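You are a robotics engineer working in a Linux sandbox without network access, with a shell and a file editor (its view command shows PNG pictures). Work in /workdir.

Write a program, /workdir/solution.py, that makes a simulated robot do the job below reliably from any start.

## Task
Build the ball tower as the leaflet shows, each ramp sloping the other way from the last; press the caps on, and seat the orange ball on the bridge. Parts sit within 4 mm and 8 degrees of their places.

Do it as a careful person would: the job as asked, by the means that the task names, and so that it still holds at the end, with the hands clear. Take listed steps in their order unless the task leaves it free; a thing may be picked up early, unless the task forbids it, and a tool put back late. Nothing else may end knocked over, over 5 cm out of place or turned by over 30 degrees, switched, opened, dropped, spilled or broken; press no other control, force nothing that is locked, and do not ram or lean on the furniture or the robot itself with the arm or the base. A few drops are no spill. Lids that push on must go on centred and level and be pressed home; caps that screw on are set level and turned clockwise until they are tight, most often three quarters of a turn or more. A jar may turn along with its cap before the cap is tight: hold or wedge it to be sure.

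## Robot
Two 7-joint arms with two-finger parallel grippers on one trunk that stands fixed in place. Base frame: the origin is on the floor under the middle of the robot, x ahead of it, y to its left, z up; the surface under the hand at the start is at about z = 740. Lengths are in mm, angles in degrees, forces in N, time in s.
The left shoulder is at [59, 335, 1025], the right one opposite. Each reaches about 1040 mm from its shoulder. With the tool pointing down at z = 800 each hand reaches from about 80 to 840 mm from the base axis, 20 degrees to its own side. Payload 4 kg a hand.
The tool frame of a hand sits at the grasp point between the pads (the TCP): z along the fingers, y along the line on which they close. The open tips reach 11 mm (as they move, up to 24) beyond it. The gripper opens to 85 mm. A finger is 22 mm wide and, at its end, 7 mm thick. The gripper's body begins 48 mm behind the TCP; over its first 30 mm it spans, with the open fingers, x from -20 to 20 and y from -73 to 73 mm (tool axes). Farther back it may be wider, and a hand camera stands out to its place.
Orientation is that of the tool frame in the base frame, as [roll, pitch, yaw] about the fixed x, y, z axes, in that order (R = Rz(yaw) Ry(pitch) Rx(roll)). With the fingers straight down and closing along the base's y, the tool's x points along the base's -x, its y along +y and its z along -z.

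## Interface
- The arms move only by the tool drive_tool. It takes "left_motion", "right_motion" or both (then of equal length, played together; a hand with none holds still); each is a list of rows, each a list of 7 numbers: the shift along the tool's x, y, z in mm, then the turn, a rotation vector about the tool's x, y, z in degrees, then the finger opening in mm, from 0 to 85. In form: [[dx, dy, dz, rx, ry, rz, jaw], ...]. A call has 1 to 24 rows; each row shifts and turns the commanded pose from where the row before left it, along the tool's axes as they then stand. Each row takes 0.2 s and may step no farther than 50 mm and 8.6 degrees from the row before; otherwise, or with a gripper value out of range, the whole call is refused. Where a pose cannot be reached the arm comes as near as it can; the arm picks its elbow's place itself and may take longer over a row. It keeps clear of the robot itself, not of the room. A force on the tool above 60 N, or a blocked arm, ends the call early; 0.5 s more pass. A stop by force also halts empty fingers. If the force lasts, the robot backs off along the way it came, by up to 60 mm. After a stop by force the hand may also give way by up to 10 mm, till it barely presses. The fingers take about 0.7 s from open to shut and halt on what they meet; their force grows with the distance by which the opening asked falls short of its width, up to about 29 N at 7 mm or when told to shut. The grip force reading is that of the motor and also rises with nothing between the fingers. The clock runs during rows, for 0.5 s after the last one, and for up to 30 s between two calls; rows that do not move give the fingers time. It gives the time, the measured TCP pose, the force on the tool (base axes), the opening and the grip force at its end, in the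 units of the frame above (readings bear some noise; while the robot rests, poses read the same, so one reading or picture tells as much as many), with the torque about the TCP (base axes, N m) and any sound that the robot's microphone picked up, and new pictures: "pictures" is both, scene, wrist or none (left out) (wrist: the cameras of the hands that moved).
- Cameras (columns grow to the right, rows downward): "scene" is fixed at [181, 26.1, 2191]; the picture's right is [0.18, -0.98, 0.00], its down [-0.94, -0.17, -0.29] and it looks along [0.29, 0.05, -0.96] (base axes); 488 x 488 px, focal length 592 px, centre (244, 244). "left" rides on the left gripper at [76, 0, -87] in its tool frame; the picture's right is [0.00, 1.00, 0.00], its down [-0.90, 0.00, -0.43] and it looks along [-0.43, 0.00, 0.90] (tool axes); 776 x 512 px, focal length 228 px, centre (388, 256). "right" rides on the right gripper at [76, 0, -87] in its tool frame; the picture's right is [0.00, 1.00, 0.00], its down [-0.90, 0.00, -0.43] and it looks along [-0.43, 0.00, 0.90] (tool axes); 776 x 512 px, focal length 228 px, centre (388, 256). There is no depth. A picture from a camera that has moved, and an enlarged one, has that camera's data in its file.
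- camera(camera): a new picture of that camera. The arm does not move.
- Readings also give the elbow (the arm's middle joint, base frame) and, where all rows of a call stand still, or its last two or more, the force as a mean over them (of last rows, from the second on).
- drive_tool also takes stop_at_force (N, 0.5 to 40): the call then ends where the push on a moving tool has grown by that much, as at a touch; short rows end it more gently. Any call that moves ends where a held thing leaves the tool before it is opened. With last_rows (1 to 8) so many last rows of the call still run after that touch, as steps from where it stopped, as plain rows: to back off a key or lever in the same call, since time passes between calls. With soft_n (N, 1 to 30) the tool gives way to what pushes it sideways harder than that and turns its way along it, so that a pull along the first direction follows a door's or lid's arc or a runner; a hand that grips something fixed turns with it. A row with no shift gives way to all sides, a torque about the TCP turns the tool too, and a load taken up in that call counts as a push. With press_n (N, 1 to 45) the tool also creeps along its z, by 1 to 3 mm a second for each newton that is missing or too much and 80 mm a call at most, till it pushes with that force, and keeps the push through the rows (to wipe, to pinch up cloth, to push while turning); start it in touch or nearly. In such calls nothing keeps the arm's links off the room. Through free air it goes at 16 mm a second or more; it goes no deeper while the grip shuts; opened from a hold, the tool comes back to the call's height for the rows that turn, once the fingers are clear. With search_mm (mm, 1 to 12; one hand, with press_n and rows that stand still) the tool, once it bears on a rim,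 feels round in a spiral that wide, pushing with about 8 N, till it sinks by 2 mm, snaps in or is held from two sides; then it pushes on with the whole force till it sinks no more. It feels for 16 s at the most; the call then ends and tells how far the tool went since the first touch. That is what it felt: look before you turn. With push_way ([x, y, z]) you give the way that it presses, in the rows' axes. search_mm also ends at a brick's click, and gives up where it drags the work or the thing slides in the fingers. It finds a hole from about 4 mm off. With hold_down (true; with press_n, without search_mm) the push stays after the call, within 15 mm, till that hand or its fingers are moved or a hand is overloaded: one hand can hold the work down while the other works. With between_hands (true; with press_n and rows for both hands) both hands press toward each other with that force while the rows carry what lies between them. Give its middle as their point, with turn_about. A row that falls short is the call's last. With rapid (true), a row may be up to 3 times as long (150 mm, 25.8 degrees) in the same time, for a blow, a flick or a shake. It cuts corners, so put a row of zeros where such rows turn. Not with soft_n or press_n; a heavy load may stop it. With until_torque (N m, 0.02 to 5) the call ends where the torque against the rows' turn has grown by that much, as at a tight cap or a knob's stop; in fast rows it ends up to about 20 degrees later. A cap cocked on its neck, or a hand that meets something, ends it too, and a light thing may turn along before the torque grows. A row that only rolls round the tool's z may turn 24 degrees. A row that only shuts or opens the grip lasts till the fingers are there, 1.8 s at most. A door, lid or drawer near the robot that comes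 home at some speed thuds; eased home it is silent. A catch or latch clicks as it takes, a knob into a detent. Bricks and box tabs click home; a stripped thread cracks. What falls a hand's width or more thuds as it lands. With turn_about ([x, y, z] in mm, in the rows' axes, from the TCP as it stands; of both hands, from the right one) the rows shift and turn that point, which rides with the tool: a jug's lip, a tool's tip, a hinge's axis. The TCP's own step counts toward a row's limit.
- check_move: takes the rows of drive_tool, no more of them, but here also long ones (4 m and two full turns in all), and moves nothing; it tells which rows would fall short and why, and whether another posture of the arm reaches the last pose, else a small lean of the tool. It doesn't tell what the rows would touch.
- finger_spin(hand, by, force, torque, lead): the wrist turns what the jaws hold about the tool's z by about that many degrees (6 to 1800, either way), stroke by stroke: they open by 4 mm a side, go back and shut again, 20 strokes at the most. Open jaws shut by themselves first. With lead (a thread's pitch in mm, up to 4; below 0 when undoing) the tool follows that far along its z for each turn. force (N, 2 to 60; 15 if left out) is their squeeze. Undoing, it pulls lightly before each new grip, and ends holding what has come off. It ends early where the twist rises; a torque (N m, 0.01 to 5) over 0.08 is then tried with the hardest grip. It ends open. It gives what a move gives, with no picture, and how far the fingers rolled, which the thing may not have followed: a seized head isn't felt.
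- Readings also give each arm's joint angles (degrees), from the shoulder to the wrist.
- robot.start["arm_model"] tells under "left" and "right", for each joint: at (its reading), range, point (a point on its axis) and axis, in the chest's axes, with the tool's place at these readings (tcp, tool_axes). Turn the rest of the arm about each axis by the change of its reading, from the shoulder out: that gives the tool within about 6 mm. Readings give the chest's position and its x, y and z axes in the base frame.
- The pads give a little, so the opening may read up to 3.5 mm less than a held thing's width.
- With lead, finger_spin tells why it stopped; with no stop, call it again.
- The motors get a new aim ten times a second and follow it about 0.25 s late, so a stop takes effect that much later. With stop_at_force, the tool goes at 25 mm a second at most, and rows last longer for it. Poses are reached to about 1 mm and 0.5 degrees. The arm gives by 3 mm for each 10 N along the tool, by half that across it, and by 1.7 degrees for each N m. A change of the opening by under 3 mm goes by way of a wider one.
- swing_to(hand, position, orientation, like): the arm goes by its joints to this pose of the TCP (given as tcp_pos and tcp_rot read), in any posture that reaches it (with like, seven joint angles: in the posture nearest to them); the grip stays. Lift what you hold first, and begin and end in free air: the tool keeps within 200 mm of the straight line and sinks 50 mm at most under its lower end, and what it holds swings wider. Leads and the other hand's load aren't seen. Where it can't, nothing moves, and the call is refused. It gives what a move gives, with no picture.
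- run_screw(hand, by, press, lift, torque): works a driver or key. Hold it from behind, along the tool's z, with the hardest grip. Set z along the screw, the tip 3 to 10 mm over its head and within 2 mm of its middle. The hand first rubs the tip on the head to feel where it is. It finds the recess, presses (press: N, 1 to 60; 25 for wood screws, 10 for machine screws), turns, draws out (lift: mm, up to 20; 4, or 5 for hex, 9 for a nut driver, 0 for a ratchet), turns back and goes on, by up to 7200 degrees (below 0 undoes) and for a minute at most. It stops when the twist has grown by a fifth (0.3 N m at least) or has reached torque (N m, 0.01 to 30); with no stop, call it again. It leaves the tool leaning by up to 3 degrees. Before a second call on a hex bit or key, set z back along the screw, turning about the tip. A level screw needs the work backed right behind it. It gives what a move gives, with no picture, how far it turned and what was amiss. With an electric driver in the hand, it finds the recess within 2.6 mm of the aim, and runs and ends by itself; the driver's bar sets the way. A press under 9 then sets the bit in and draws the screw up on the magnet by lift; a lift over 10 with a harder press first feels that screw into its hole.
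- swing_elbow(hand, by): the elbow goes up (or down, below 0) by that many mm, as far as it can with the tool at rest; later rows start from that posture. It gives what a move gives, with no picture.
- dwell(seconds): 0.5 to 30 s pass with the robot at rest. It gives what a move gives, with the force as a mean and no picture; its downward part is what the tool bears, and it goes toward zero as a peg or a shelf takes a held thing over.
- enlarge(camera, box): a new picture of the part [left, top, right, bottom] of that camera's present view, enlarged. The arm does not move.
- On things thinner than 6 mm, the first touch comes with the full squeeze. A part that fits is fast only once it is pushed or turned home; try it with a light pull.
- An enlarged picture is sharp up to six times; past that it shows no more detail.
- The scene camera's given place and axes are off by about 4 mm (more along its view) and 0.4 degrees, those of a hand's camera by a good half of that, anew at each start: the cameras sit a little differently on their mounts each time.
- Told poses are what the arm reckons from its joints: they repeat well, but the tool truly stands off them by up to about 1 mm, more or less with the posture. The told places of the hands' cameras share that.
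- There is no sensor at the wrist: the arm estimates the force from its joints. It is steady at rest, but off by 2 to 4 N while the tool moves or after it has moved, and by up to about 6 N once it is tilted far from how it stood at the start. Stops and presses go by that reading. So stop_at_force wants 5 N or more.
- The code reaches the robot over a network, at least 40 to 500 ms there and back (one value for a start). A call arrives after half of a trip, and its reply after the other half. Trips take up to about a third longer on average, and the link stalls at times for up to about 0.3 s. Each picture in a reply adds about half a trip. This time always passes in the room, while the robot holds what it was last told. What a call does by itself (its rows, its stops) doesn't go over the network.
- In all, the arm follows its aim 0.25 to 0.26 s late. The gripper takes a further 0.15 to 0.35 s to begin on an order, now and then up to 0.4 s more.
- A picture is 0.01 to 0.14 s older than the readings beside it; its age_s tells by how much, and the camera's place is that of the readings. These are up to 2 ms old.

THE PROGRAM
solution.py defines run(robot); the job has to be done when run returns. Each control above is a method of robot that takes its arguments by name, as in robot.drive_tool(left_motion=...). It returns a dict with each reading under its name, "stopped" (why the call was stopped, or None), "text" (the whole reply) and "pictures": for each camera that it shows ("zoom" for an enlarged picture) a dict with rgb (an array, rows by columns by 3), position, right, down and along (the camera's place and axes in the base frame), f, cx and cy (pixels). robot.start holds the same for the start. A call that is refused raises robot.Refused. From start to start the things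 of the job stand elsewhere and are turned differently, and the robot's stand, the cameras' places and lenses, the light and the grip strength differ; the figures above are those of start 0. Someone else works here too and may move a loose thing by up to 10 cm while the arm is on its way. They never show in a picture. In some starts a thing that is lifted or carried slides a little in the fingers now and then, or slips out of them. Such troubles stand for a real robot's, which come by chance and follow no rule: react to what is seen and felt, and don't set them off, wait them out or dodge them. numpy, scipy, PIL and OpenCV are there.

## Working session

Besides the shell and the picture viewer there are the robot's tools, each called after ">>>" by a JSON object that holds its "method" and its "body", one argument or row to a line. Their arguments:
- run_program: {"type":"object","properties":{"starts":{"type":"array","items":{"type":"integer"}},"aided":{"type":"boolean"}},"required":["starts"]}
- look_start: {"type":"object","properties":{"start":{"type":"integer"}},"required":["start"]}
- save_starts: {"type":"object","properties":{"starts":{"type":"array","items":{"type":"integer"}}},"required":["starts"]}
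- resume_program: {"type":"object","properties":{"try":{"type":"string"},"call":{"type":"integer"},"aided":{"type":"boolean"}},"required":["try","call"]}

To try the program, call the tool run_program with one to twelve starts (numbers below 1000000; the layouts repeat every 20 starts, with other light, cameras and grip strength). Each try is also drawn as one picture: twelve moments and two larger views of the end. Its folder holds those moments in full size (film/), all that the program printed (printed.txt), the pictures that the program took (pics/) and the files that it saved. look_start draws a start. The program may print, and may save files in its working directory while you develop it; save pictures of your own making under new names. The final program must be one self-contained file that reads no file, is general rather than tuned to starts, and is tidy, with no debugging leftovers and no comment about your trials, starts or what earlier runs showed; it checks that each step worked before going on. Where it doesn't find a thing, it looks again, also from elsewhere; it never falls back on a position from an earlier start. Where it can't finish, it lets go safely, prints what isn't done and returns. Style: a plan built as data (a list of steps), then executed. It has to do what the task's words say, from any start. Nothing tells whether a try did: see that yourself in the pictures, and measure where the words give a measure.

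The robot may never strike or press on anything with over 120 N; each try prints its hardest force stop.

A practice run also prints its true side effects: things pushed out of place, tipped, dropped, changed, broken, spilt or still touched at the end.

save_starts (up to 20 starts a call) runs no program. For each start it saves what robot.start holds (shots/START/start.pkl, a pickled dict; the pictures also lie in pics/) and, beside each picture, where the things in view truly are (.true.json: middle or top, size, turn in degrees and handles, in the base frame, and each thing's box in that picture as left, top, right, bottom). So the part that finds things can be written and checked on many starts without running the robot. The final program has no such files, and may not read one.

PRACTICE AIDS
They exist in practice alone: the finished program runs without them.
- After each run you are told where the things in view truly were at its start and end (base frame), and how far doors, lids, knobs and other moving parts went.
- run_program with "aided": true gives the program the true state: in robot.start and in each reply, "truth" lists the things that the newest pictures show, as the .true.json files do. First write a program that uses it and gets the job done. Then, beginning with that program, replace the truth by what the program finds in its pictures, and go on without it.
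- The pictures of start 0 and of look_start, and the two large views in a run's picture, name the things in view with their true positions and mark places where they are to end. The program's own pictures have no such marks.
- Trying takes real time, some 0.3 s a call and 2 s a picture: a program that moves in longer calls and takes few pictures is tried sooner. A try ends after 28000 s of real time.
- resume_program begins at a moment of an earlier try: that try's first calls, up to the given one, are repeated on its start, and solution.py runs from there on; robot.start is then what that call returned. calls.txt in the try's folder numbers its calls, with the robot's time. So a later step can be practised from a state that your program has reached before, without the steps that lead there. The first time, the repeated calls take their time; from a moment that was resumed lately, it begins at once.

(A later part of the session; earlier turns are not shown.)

>>> {"method": "run_program", "body": {
  "starts": [210,211,212,213,214,215,216,217,218,219]
}}

```text
start 210: the program ran to its end; ended at 1320 s after 517 calls; force stops 0; side effects: none; picture: runs/029_start210/film.png
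truly, at the start (base frame, mm): tower base middle [545.0, -6.0, 755.0], turned -89.0 degrees; run-out middle [727.0, 63.0, 754.0], turned 83.0 degrees; catch pad middle [708.0, -104.0, 749.0], turned 120.0 degrees; yellow pillar middle [737.0, -300.0, 764.0], turned -161.0 degrees; yellow pillar middle [687.0, -476.0, 764.0], turned 13.0 degrees; tower ramp middle [327.0, 262.0, 759.0], turned -83.0 degrees; blue pillar middle [397.0, 8.0, 760.0], turned -93.0 degrees; red pillar middle [719.0, -236.0, 753.0], turned 91.0 degrees; tower ramp middle [456.0, -337.0, 759.0], turned -89.0 degrees; blue pillar middle [368.0, -178.0, 760.0], turned -22.0 degrees; red pillar middle [676.0, -396.0, 753.0], turned -74.0 degrees; tower ramp middle [562.0, 376.0, 759.0], turned -98.0 degrees; blue pillar middle [796.0, -234.0, 760.0], turned 46.0 degrees; red pillar middle [675.0, -269.0, 753.0], turned 127.0 degrees; tower ramp middle [557.0, -306.0, 759.0], turned 96.0 degrees; blue pillar middle [632.0, -203.0, 760.0], turned -41.0 degrees
truly, at the end (base frame, mm): tower base middle [545.0, -7.0, 755.0], turned -88.0 degrees; run-out middle [564.0, 32.0, 774.0], turned 59.0 degrees; catch pad middle [519.0, -45.0, 769.0], turned -120.0 degrees; yellow pillar middle [587.0, 110.0, 784.0], turned -129.0 degrees; yellow pillar middle [593.0, -120.0, 784.0], turned 14.0 degrees; tower ramp middle [590.0, -5.0, 817.0], turned -88.0 degrees; blue pillar middle [586.0, 110.0, 832.0], turned -88.0 degrees; red pillar middle [587.0, 110.0, 882.0], turned 80.0 degrees; tower ramp middle [590.0, -5.0, 948.0], turned 92.0 degrees; blue pillar middle [587.0, 110.0, 919.0], turned -31.0 degrees; red pillar middle [593.0, -120.0, 926.0], turned -73.0 degrees; tower ramp middle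 [590.0, -5.0, 904.0], turned -88.0 degrees; blue pillar middle [593.0, -120.0, 963.0], turned 48.0 degrees; red pillar middle [586.0, 110.0, 970.0], turned 59.0 degrees; tower ramp middle [590.0, -5.0, 861.0], turned 92.0 degrees; blue pillar middle [593.0, -120.0, 875.0], turned -39.0 degrees
Setback: the ramp has left the fingers.
Setback: the right arm stopped: stopped in row 11 (right hand): the held thing left the tool; the commanded pose is now the measured one.
Setback: the right arm stopped: stopped in row 12 (right hand): the held thing left the tool; the commanded pose is now the measured one.
Setback: the fingers did not get hold of the ball.
The tower stands, with its caps on and the ball on the bridge.

start 211: the program ran to its end; ended at 856 s after 363 calls; force stops 0; side effects: none; picture: runs/029_start211/film.png
truly, at the start (base frame, mm): tower base middle [595.0, 187.0, 755.0], turned -91.0 degrees; run-out middle [451.0, 226.0, 754.0], turned -90.0 degrees; catch pad middle [735.0, 73.0, 749.0], turned 178.0 degrees; yellow pillar middle [696.0, -155.0, 764.0], turned 70.0 degrees; yellow pillar middle [677.0, -22.0, 764.0], turned 38.0 degrees; tower ramp middle [399.0, 450.0, 759.0], turned 21.0 degrees; blue pillar middle [748.0, -280.0, 760.0], turned 78.0 degrees; red pillar middle [677.0, -232.0, 753.0], turned -145.0 degrees; tower ramp middle [532.0, -192.0, 759.0], turned -86.0 degrees; blue pillar middle [891.0, -261.0, 760.0], turned 7.0 degrees; red pillar middle [401.0, -112.0, 753.0], turned -114.0 degrees; tower ramp middle [588.0, 482.0, 759.0], turned -83.0 degrees; blue pillar middle [764.0, 161.0, 760.0], turned 71.0 degrees; red pillar middle [382.0, 46.0, 753.0], turned 41.0 degrees; tower ramp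 middle [620.0, -180.0, 759.0], turned 87.0 degrees; blue pillar middle [744.0, -151.0, 760.0], turned 173.0 degrees
truly, at the end (base frame, mm): tower base middle [595.0, 187.0, 755.0], turned -91.0 degrees; run-out middle [617.0, 225.0, 774.0], turned 56.0 degrees; catch pad middle [567.0, 149.0, 769.0], turned -124.0 degrees; yellow pillar middle [638.0, 71.0, 784.0], turned 68.0 degrees; yellow pillar middle [644.0, 301.0, 784.0], turned 112.0 degrees; tower ramp middle [641.0, 186.0, 861.0], turned 89.0 degrees; blue pillar middle [638.0, 71.0, 963.0], turned 91.0 degrees; red pillar middle [638.0, 71.0, 926.0], turned -147.0 degrees; tower ramp middle [640.0, 186.0, 904.0], turned -91.0 degrees; blue pillar middle [643.0, 301.0, 919.0], turned 62.0 degrees; red pillar middle [638.0, 71.0, 839.0], turned -130.0 degrees; tower ramp middle [641.0, 186.0, 817.0], turned -91.0 degrees; blue pillar middle [644.0, 301.0, 832.0], turned 68.0 degrees; red pillar middle [643.0, 301.0, 882.0], turned 39.0 degrees; tower ramp middle [640.0, 186.0, 948.0], turned 89.0 degrees; blue pillar middle [638.0, 71.0, 875.0], turned 171.0 degrees
The tower stands, with its caps on and the ball on the bridge.

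start 212: the program ran to its end; ended at 804 s after 345 calls; force stops 0; side effects: none; picture: runs/029_start212/film.png
truly, at the start (base frame, mm): tower base middle [449.0, 114.0, 755.0], turned 110.0 degrees; run-out middle [707.0, 157.0, 754.0], turned 76.0 degrees; catch pad middle [637.0, 1.0, 749.0], turned -71.0 degrees; yellow pillar middle [775.0, -267.0, 764.0], turned -47.0 degrees; yellow pillar middle [885.0, -110.0, 764.0], turned 38.0 degrees; tower ramp middle [439.0, 462.0, 759.0], turned -53.0 degrees; blue pillar middle [835.0, -136.0, 760.0], turned -70.0 degrees; red pillar middle [437.0, -99.0, 753.0], turned -88.0 degrees; tower ramp middle [409.0, -258.0, 759.0], turned 133.0 degrees; blue pillar middle [679.0, -283.0, 760.0], turned 97.0 degrees; red pillar middle [659.0, -79.0, 753.0], turned -127.0 degrees; tower ramp middle [593.0, 441.0, 759.0], turned -90.0 degrees; blue pillar middle [757.0, -123.0, 760.0], turned 7.0 degrees; red pillar middle [675.0, -331.0, 753.0], turned -11.0 degrees; tower ramp middle [579.0, -245.0, 759.0], turned 93.0 degrees; blue pillar middle [729.0, -360.0, 760.0], turned -115.0 degrees
truly, at the end (base frame, mm): tower base middle [449.0, 114.0, 755.0], turned 109.0 degrees; run-out middle [442.0, 72.0, 774.0], turned -103.0 degrees; catch pad middle [462.0, 159.0, 769.0], turned 77.0 degrees; yellow pillar middle [445.0, -9.0, 784.0], turned 17.0 degrees; yellow pillar middle [368.0, 207.0, 784.0], turned 86.0 degrees; tower ramp middle [407.0, 99.0, 861.0], turned -71.0 degrees; blue pillar middle [368.0, 207.0, 963.0], turned -66.0 degrees; red pillar middle [368.0, 208.0, 839.0], turned -99.0 degrees; tower ramp middle [407.0, 99.0, 904.0], turned 109.0 degrees; blue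 pillar middle [445.0, -9.0, 832.0], turned 102.0 degrees; red pillar middle [445.0, -9.0, 882.0], turned -151.0 degrees; tower ramp middle [406.0, 99.0, 948.0], turned -71.0 degrees; blue pillar middle [445.0, -9.0, 919.0], turned 28.0 degrees; red pillar middle [445.0, -9.0, 970.0], turned -8.0 degrees; tower ramp middle [407.0, 99.0, 817.0], turned 109.0 degrees; blue pillar middle [369.0, 208.0, 875.0], turned -95.0 degrees
The tower stands, with its caps on and the ball on the bridge.

start 213: the program ran to its end; ended at 826 s after 345 calls; force stops 0; side effects: none; picture: runs/029_start213/film.png
truly, at the start (base frame, mm): tower base middle [386.0, -74.0, 755.0], turned -150.0 degrees; run-out middle [698.0, 0.0, 754.0], turned -118.0 degrees; catch pad middle [692.0, -145.0, 749.0], turned 35.0 degrees; yellow pillar middle [634.0, -294.0, 764.0], turned 163.0 degrees; yellow pillar middle [697.0, -345.0, 764.0], turned 115.0 degrees; tower ramp middle [503.0, 268.0, 759.0], turned 88.0 degrees; blue pillar middle [571.0, -276.0, 760.0], turned 115.0 degrees; red pillar middle [846.0, -358.0, 753.0], turned -176.0 degrees; tower ramp middle [447.0, -465.0, 759.0], turned 107.0 degrees; blue pillar middle [644.0, -342.0, 760.0], turned -55.0 degrees; red pillar middle [751.0, -306.0, 753.0], turned -122.0 degrees; tower ramp middle [572.0, 252.0, 759.0], turned -81.0 degrees; blue pillar middle [624.0, -218.0, 760.0], turned 1.0 degrees; red pillar middle [895.0, -430.0, 753.0], turned -47.0 degrees; tower ramp middle [582.0, -437.0, 759.0], turned 89.0 degrees; blue pillar middle [653.0, -534.0, 760.0], turned -10.0 degrees
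truly, at the end (base frame, mm): tower base middle [386.0, -74.0, 755.0], turned -150.0 degrees; run-out middle [429.0, -73.0, 774.0], turned -2.0 degrees; catch pad middle [339.0, -69.0, 769.0], turned 178.0 degrees; yellow pillar middle [508.0, -56.0, 784.0], turned 162.0 degrees; yellow pillar middle [309.0, -170.0, 784.0], turned 115.0 degrees; tower ramp middle [408.0, -113.0, 904.0], turned -150.0 degrees; blue pillar middle [308.0, -170.0, 963.0], turned 113.0 degrees; red pillar middle [308.0, -170.0, 926.0], turned -103.0 degrees; tower ramp middle [408.0, -113.0, 817.0], turned -150.0 degrees; blue pillar middle [308.0, -170.0, 875.0], turned -56.0 degrees; red pillar middle [508.0, -57.0, 882.0], turned -122.0 degrees; tower ramp middle [408.0, -113.0, 861.0], turned 30.0 degrees; blue pillar middle [508.0, -56.0, 832.0], turned 1.0 degrees; tower ramp middle [408.0, -113.0, 948.0], turned 30.0 degrees; blue pillar middle [508.0, -56.0, 919.0], turned 4.0 degrees; red pillar middle [308.0, -170.0, 839.0], turned 85.0 degrees
The tower stands, with its caps on and the ball on the bridge.

start 214: the program ran to its end; ended at 1049 s after 469 calls; force stops 0; side effects: none; picture: runs/029_start214/film.png
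truly, at the start (base frame, mm): tower base middle [490.0, -95.0, 755.0], turned -170.0 degrees; run-out middle [697.0, -34.0, 754.0], turned 90.0 degrees; catch pad middle [716.0, -195.0, 749.0], turned -80.0 degrees; yellow pillar middle [518.0, -268.0, 764.0], turned 147.0 degrees; yellow pillar middle [705.0, -462.0, 764.0], turned -40.0 degrees; tower ramp middle [371.0, 185.0, 759.0], turned -84.0 degrees; blue pillar middle [733.0, -318.0, 760.0], turned -86.0 degrees; red pillar middle [671.0, -396.0, 753.0], turned 105.0 degrees; tower ramp middle [381.0, -408.0, 759.0], turned -78.0 degrees; blue pillar middle [769.0, -503.0, 760.0], turned 122.0 degrees; red pillar middle [672.0, -324.0, 753.0], turned 45.0 degrees; tower ramp middle [498.0, 260.0, 759.0], turned -105.0 degrees; blue pillar middle [593.0, -229.0, 760.0], turned -20.0 degrees; red pillar middle [610.0, -274.0, 753.0], turned 110.0 degrees; tower ramp middle [579.0, -447.0, 759.0], turned 88.0 degrees; blue pillar middle [521.0, -356.0, 760.0], turned 35.0 degrees
truly, at the end (base frame, mm): tower base middle [490.0, -95.0, 755.0], turned -170.0 degrees; run-out middle [531.0, -108.0, 774.0], turned -22.0 degrees; catch pad middle [449.0, -75.0, 769.0], turned 158.0 degrees; yellow pillar middle [611.0, -120.0, 784.0], turned 140.0 degrees; yellow pillar middle [385.0, -159.0, 784.0], turned -31.0 degrees; tower ramp middle [498.0, -139.0, 817.0], turned -170.0 degrees; blue pillar middle [611.0, -120.0, 919.0], turned -61.0 degrees; red pillar middle [385.0, -159.0, 926.0], turned 113.0 degrees; tower ramp middle [498.0, -139.0, 948.0], turned 10.0 degrees; blue pillar middle [385.0, -159.0, 963.0], turned 129.0 degrees; red pillar middle [611.0, -119.0, 882.0], turned 42.0 degrees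; tower ramp middle [498.0, -140.0, 904.0], turned -170.0 degrees; blue pillar middle [611.0, -120.0, 832.0], turned -26.0 degrees; red pillar middle [385.0, -159.0, 839.0], turned 106.0 degrees; tower ramp middle [498.0, -139.0, 861.0], turned 10.0 degrees; blue pillar middle [384.0, -159.0, 875.0], turned 44.0 degrees
Setback: the right arm stopped: stopped in row 1 (right hand): the held thing left the tool; the commanded pose is now the measured one.
Setback: the right arm stopped: stopped in row 10 (right hand): the held thing left the tool; the commanded pose is now the measured one.
Setback: the right arm stopped: stopped in row 16 (right hand): the held thing left the tool; the commanded pose is now the measured one.
Setback: the bridge is not where it was.
The tower stands, with its caps on and the ball on the bridge.

start 215: the program ran to its end; ended at 1229 s after 443 calls; force stops 0; side effects: none; picture: runs/029_start215/film.png
truly, at the start (base frame, mm): tower base middle [524.0, 6.0, 755.0], turned -93.0 degrees; run-out middle [695.0, 52.0, 754.0], turned -165.0 degrees; catch pad middle [852.0, -334.0, 749.0], turned -59.0 degrees; yellow pillar middle [384.0, -300.0, 764.0], turned -33.0 degrees; yellow pillar middle [712.0, -299.0, 764.0], turned -104.0 degrees; tower ramp middle [433.0, 336.0, 759.0], turned 52.0 degrees; blue pillar middle [454.0, -301.0, 760.0], turned 83.0 degrees; red pillar middle [672.0, -32.0, 753.0], turned 128.0 degrees; tower ramp middle [513.0, -296.0, 759.0], turned -93.0 degrees; blue pillar middle [795.0, -476.0, 760.0], turned 99.0 degrees; red pillar middle [716.0, -90.0, 753.0], turned -155.0 degrees; tower ramp middle [581.0, 340.0, 759.0], turned -90.0 degrees; blue pillar middle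 [761.0, -397.0, 760.0], turned 17.0 degrees; red pillar middle [657.0, -231.0, 753.0], turned -111.0 degrees; tower ramp middle [604.0, -312.0, 759.0], turned 92.0 degrees; blue pillar middle [659.0, -297.0, 760.0], turned 141.0 degrees
truly, at the end (base frame, mm): tower base middle [524.0, 6.0, 755.0], turned -93.0 degrees; run-out middle [547.0, 43.0, 774.0], turned 55.0 degrees; catch pad middle [494.0, -29.0, 769.0], turned -126.0 degrees; yellow pillar middle [562.0, -111.0, 784.0], turned -36.0 degrees; yellow pillar middle [575.0, 119.0, 784.0], turned -77.0 degrees; tower ramp middle [568.0, 4.0, 948.0], turned 86.0 degrees; blue pillar middle [561.0, -110.0, 963.0], turned 80.0 degrees; red pillar middle [561.0, -111.0, 926.0], turned 142.0 degrees; tower ramp middle [569.0, 3.0, 861.0], turned 87.0 degrees; blue pillar middle [575.0, 119.0, 919.0], turned 127.0 degrees; red pillar middle [576.0, 119.0, 970.0], turned 143.0 degrees; tower ramp middle [569.0, 4.0, 817.0], turned -93.0 degrees; blue pillar middle [575.0, 118.0, 832.0], turned 30.0 degrees; red pillar middle [562.0, -111.0, 839.0], turned -55.0 degrees; tower ramp middle [568.0, 4.0, 904.0], turned -93.0 degrees; blue pillar middle [562.0, -111.0, 875.0], turned 137.0 degrees
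The tower stands, with its caps on and the ball on the bridge.

start 216: the program ran to its end; ended at 769 s after 350 calls; force stops 0; side effects: none; picture: runs/029_start216/film.png
truly, at the start (base frame, mm): tower base middle [435.0, 67.0, 755.0], turned 162.0 degrees; run-out middle [679.0, 163.0, 754.0], turned -58.0 degrees; catch pad middle [708.0, 50.0, 749.0], turned -81.0 degrees; yellow pillar middle [361.0, -229.0, 764.0], turned 78.0 degrees; yellow pillar middle [641.0, 39.0, 764.0], turned 121.0 degrees; tower ramp middle [394.0, 351.0, 759.0], turned 34.0 degrees; blue pillar middle [685.0, -129.0, 760.0], turned 61.0 degrees; red pillar middle [729.0, -24.0, 753.0], turned -167.0 degrees; tower ramp middle [512.0, -224.0, 759.0], turned -94.0 degrees; blue pillar middle [701.0, -330.0, 760.0], turned 0.0 degrees; red pillar middle [457.0, -103.0, 753.0], turned -66.0 degrees; tower ramp middle [550.0, 405.0, 759.0], turned -87.0 degrees; blue pillar middle [717.0, -372.0, 760.0], turned -80.0 degrees; red pillar middle [744.0, -222.0, 753.0], turned 26.0 degrees; tower ramp middle [605.0, -199.0, 759.0], turned 86.0 degrees; blue pillar middle [671.0, -245.0, 760.0], turned 32.0 degrees
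truly, at the end (base frame, mm): tower base middle [435.0, 67.0, 755.0], turned 162.0 degrees; run-out middle [465.0, 36.0, 774.0], turned -50.0 degrees; catch pad middle [408.0, 105.0, 769.0], turned 130.0 degrees; yellow pillar middle [531.0, -11.0, 784.0], turned 75.0 degrees; yellow pillar middle [312.0, 59.0, 784.0], turned 117.0 degrees; tower ramp middle [422.0, 23.0, 948.0], turned -18.0 degrees; blue pillar middle [312.0, 59.0, 875.0], turned 73.0 degrees; tower ramp middle [422.0, 23.0, 904.0], turned 162.0 degrees; blue pillar middle [531.0, -12.0, 919.0], turned -2.0 degrees; red pillar middle [312.0, 59.0, 839.0], turned -53.0 degrees; tower ramp middle [422.0, 24.0, 817.0], turned 162.0 degrees; blue pillar middle [313.0, 59.0, 963.0], turned -54.0 degrees; red pillar middle [531.0, -12.0, 882.0], turned 22.0 degrees; tower ramp middle [422.0, 24.0, 861.0], turned -18.0 degrees; blue pillar middle [531.0, -11.0, 832.0], turned 30.0 degrees; red pillar middle [312.0, 59.0, 926.0], turned -116.0 degrees
The tower stands, with its caps on and the ball on the bridge.

start 217: the program ran to its end; ended at 770 s after 354 calls; force stops 0; side effects: none; picture: runs/029_start217/film.png
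truly, at the start (base frame, mm): tower base middle [464.0, 96.0, 755.0], turned -144.0 degrees; run-out middle [711.0, 194.0, 754.0], turned 110.0 degrees; catch pad middle [707.0, -28.0, 749.0], turned 133.0 degrees; yellow pillar middle [378.0, -203.0, 764.0], turned -26.0 degrees; yellow pillar middle [871.0, -183.0, 764.0], turned 129.0 degrees; tower ramp middle [376.0, 364.0, 759.0], turned 154.0 degrees; blue pillar middle [870.0, -287.0, 760.0], turned 0.0 degrees; red pillar middle [695.0, 87.0, 753.0], turned -56.0 degrees; tower ramp middle [502.0, -200.0, 759.0], turned -90.0 degrees; blue pillar middle [723.0, -149.0, 760.0], turned 161.0 degrees; red pillar middle [686.0, -104.0, 753.0], turned 104.0 degrees; tower ramp middle [557.0, 512.0, 759.0], turned -94.0 degrees; blue pillar middle [647.0, -238.0, 760.0], turned 153.0 degrees; red pillar middle [618.0, -438.0, 753.0], turned -159.0 degrees; tower ramp middle [579.0, -201.0, 759.0], turned 90.0 degrees; blue pillar middle [679.0, -307.0, 760.0], turned -153.0 degrees
truly, at the end (base frame, mm): tower base middle [464.0, 96.0, 755.0], turned -144.0 degrees; run-out middle [507.0, 101.0, 774.0], turned 4.0 degrees; catch pad middle [417.0, 96.0, 769.0], turned -176.0 degrees; yellow pillar middle [583.0, 126.0, 784.0], turned 10.0 degrees; yellow pillar middle [397.0, -9.0, 784.0], turned 118.0 degrees; tower ramp middle [491.0, 58.0, 948.0], turned 36.0 degrees; blue pillar middle [398.0, -9.0, 963.0], turned 6.0 degrees; red pillar middle [398.0, -9.0, 926.0], turned -65.0 degrees; tower ramp middle [490.0, 59.0, 817.0], turned -144.0 degrees; blue pillar middle [584.0, 126.0, 832.0], turned 167.0 degrees; red pillar middle [584.0, 126.0, 882.0], turned 110.0 degrees; tower ramp middle [491.0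, 58.0, 904.0], turned -144.0 degrees; blue pillar middle [398.0, -9.0, 875.0], turned 159.0 degrees; red pillar middle [584.0, 127.0, 970.0], turned -65.0 degrees; tower ramp middle [491.0, 59.0, 861.0], turned 36.0 degrees; blue pillar middle [584.0, 126.0, 919.0], turned -148.0 degrees
The tower stands, with its caps on and the ball on the bridge.

start 218: the program ran to its end; ended at 1039 s after 462 calls; force stops 0; side effects: none; picture: runs/029_start218/film.png
truly, at the start (base frame, mm): tower base middle [566.0, 200.0, 755.0], turned -90.0 degrees; run-out middle [684.0, 259.0, 754.0], turned 94.0 degrees; catch pad middle [402.0, 256.0, 749.0], turned -77.0 degrees; yellow pillar middle [667.0, 9.0, 764.0], turned -90.0 degrees; yellow pillar middle [919.0, -76.0, 764.0], turned 78.0 degrees; tower ramp middle [404.0, 524.0, 759.0], turned 33.0 degrees; blue pillar middle [374.0, -55.0, 760.0], turned 27.0 degrees; red pillar middle [393.0, 123.0, 753.0], turned 58.0 degrees; tower ramp middle [474.0, -223.0, 759.0], turned 79.0 degrees; blue pillar middle [732.0, -13.0, 760.0], turned -90.0 degrees; red pillar middle [509.0, -13.0, 753.0], turned -167.0 degrees; tower ramp middle [562.0, 550.0, 759.0], turned -89.0 degrees; blue pillar middle [747.0, -126.0, 760.0], turned 81.0 degrees; red pillar middle [728.0, 155.0, 753.0], turned -47.0 degrees; tower ramp middle [565.0, -122.0, 759.0], turned 85.0 degrees; blue pillar middle [913.0, -202.0, 760.0], turned 61.0 degrees
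truly, at the end (base frame, mm): tower base middle [566.0, 200.0, 755.0], turned -90.0 degrees; run-out middle [586.0, 238.0, 774.0], turned 58.0 degrees; catch pad middle [539.0, 162.0, 769.0], turned -122.0 degrees; yellow pillar middle [611.0, 314.0, 784.0], turned -30.0 degrees; yellow pillar middle [610.0, 84.0, 784.0], turned 78.0 degrees; tower ramp middle [612.0, 199.0, 904.0], turned -90.0 degrees; blue pillar middle [612.0, 315.0, 832.0], turned 26.0 degrees; red pillar middle [612.0, 315.0, 882.0], turned 57.0 degrees; tower ramp middle [611.0, 200.0, 948.0], turned 90.0 degrees; blue pillar middle [612.0, 315.0, 919.0], turned -92.0 degrees; red pillar middle [611.0, 85.0, 839.0], turned 164.0 degrees; tower ramp middle [611.0, 199.0, 817.0], turned -90.0 degrees; red pillar middle [611.0, 85.0, 926.0], turned -78.0 degrees; tower ramp middle [611.0, 200.0, 861.0], turned 90.0 degrees; blue pillar middle [610.0, 85.0, 963.0], turned 77.0 degrees; red pillar middle [612.0, 315.0, 970.0], turned 55.0 degrees
Setback: the left arm stopped: stopped in row 12 (left hand): the held thing left the tool; the commanded pose is now the measured one.
Setback: the cap does not sit where it should.
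Setback: the cap is not where it was.
The tower stands, with its caps on and the ball on the bridge.

start 219: the program ran to its end; ended at 796 s after 351 calls; force stops 0; side effects: none; picture: runs/029_start219/film.png
truly, at the start (base frame, mm): tower base middle [396.0, 217.0, 755.0], turned -30.0 degrees; run-out middle [685.0, 259.0, 754.0], turned 54.0 degrees; catch pad middle [691.0, 44.0, 749.0], turned 75.0 degrees; yellow pillar middle [628.0, -162.0, 764.0], turned -1.0 degrees; yellow pillar middle [321.0, -188.0, 764.0], turned -11.0 degrees; tower ramp middle [518.0, 572.0, 759.0], turned -91.0 degrees; blue pillar middle [403.0, -152.0, 760.0], turned -112.0 degrees; red pillar middle [653.0, 117.0, 753.0], turned -100.0 degrees; tower ramp middle [520.0, -125.0, 759.0], turned -93.0 degrees; blue pillar middle [686.0, -42.0, 760.0], turned 33.0 degrees; red pillar middle [573.0, -265.0, 753.0], turned -158.0 degrees; tower ramp middle [640.0, 518.0, 759.0], turned -66.0 degrees; blue pillar middle [604.0, 104.0, 760.0], turned 102.0 degrees; red pillar middle [696.0, -191.0, 753.0], turned -148.0 degrees; tower ramp middle [572.0, -100.0, 759.0], turned 90.0 degrees; blue pillar middle [765.0, -126.0, 760.0], turned -110.0 degrees
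truly, at the end (base frame, mm): tower base middle [396.0, 217.0, 755.0], turned -30.0 degrees; run-out middle [373.0, 253.0, 774.0], turned 118.0 degrees; catch pad middle [416.0, 174.0, 769.0], turned -62.0 degrees; yellow pillar middle [318.0, 313.0, 784.0], turned 61.0 degrees; yellow pillar middle [518.0, 199.0, 784.0], turned -11.0 degrees; tower ramp middle [419.0, 256.0, 948.0], turned 150.0 degrees; blue pillar middle [519.0, 199.0, 875.0], turned -112.0 degrees; red pillar middle [519.0, 199.0, 839.0], turned -100.0 degrees; tower ramp middle [418.0, 256.0, 817.0], turned -30.0 degrees; blue pillar middle [319.0, 313.0, 919.0], turned 48.0 degrees; red pillar middle [320.0, 313.0, 970.0], turned -144.0 degrees; tower ramp middle [419.0, 256.0, 904.0], turned -30.0 degrees; blue pillar middle [319.0, 313.0, 832.0], turned 102.0 degrees; red pillar middle [519.0, 199.0, 926.0], turned -132.0 degrees; tower ramp middle [419.0, 256.0, 861.0], turned 150.0 degrees; blue pillar middle [519.0, 199.0, 963.0], turned -95.0 degrees
The tower stands, with its caps on and the ball on the bridge.
```

```bash
cd /workdir && cat > dev/ends.py <<'E'
import sys,glob,cv2,numpy as np
run=sys.argv[1]
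tiles=[]
for d in sorted(glob.glob(f'runs/{run}_start*')):
    ps=sorted(glob.glob(d+'/pics/*zoom*.png'),key=lambda f:int(f.split('/')[-1].split('_')[0]))
    a=cv2.imread(ps[-1]); a=cv2.resize(a,(300,200),interpolation=cv2.INTER_AREA)
    f=cv2.imread(sorted(glob.glob(d+'/film/*.png'))[-1])
    hsv=cv2.cvtColor(f,cv2.COLOR_BGR2HSV)
    m=((hsv[...,0]>125)&(hsv[...,0]<145)&(hsv[...,1]>120)&(hsv[...,2]>60))
    ys,xs=np.nonzero(m); cx,cy=(int((xs.min()+xs.max())/2),int((ys.min()+ys.max())/2)) if len(xs) else (320,200)
    c=cv2.getRectSubPix(f,(180,180),(cx,cy+20)); c=cv2.resize(c,(300,300),interpolation=cv2.INTER_CUBIC)
    t=np.vstack([c,a]); cv2.putText(t,d.split('start')[1],(4,18),0,0.6,(0,255,255),2); tiles.append(t)
n=5 if len(tiles)<=10 else 6
while len(tiles)%n: tiles.append(np.zeros_like(tiles[0]))
cv2.imwrite('v/ends.png',np.vstack([np.hstack(tiles[i:i+n]) for i in range(0,len(tiles),n)]))
E
python3 dev/ends.py 029; python3 - <<'E'
import glob,cv2,numpy as np
d='/workdir/runs/029_start218'
ps=sorted(glob.glob(d+'/pics/*zoom*.png'),key=lambda f:int(f.split('/')[-1].split('_')[0]))
print(len(ps))
T=[]
for i,p in list(enumerate(ps))[-36:]:
    a=cv2.resize(cv2.imread(p),(258,170),interpolation=cv2.INTER_AREA); cv2.putText(a,str(i),(4,18),0,0.6,(0,255,255),2); T.append(a)
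cv2.imwrite('/workdir/v/b.png',np.vstack([np.hstack(T[i:i+6]) for i in range(0,36,6)]))
E
```

```text
109
```

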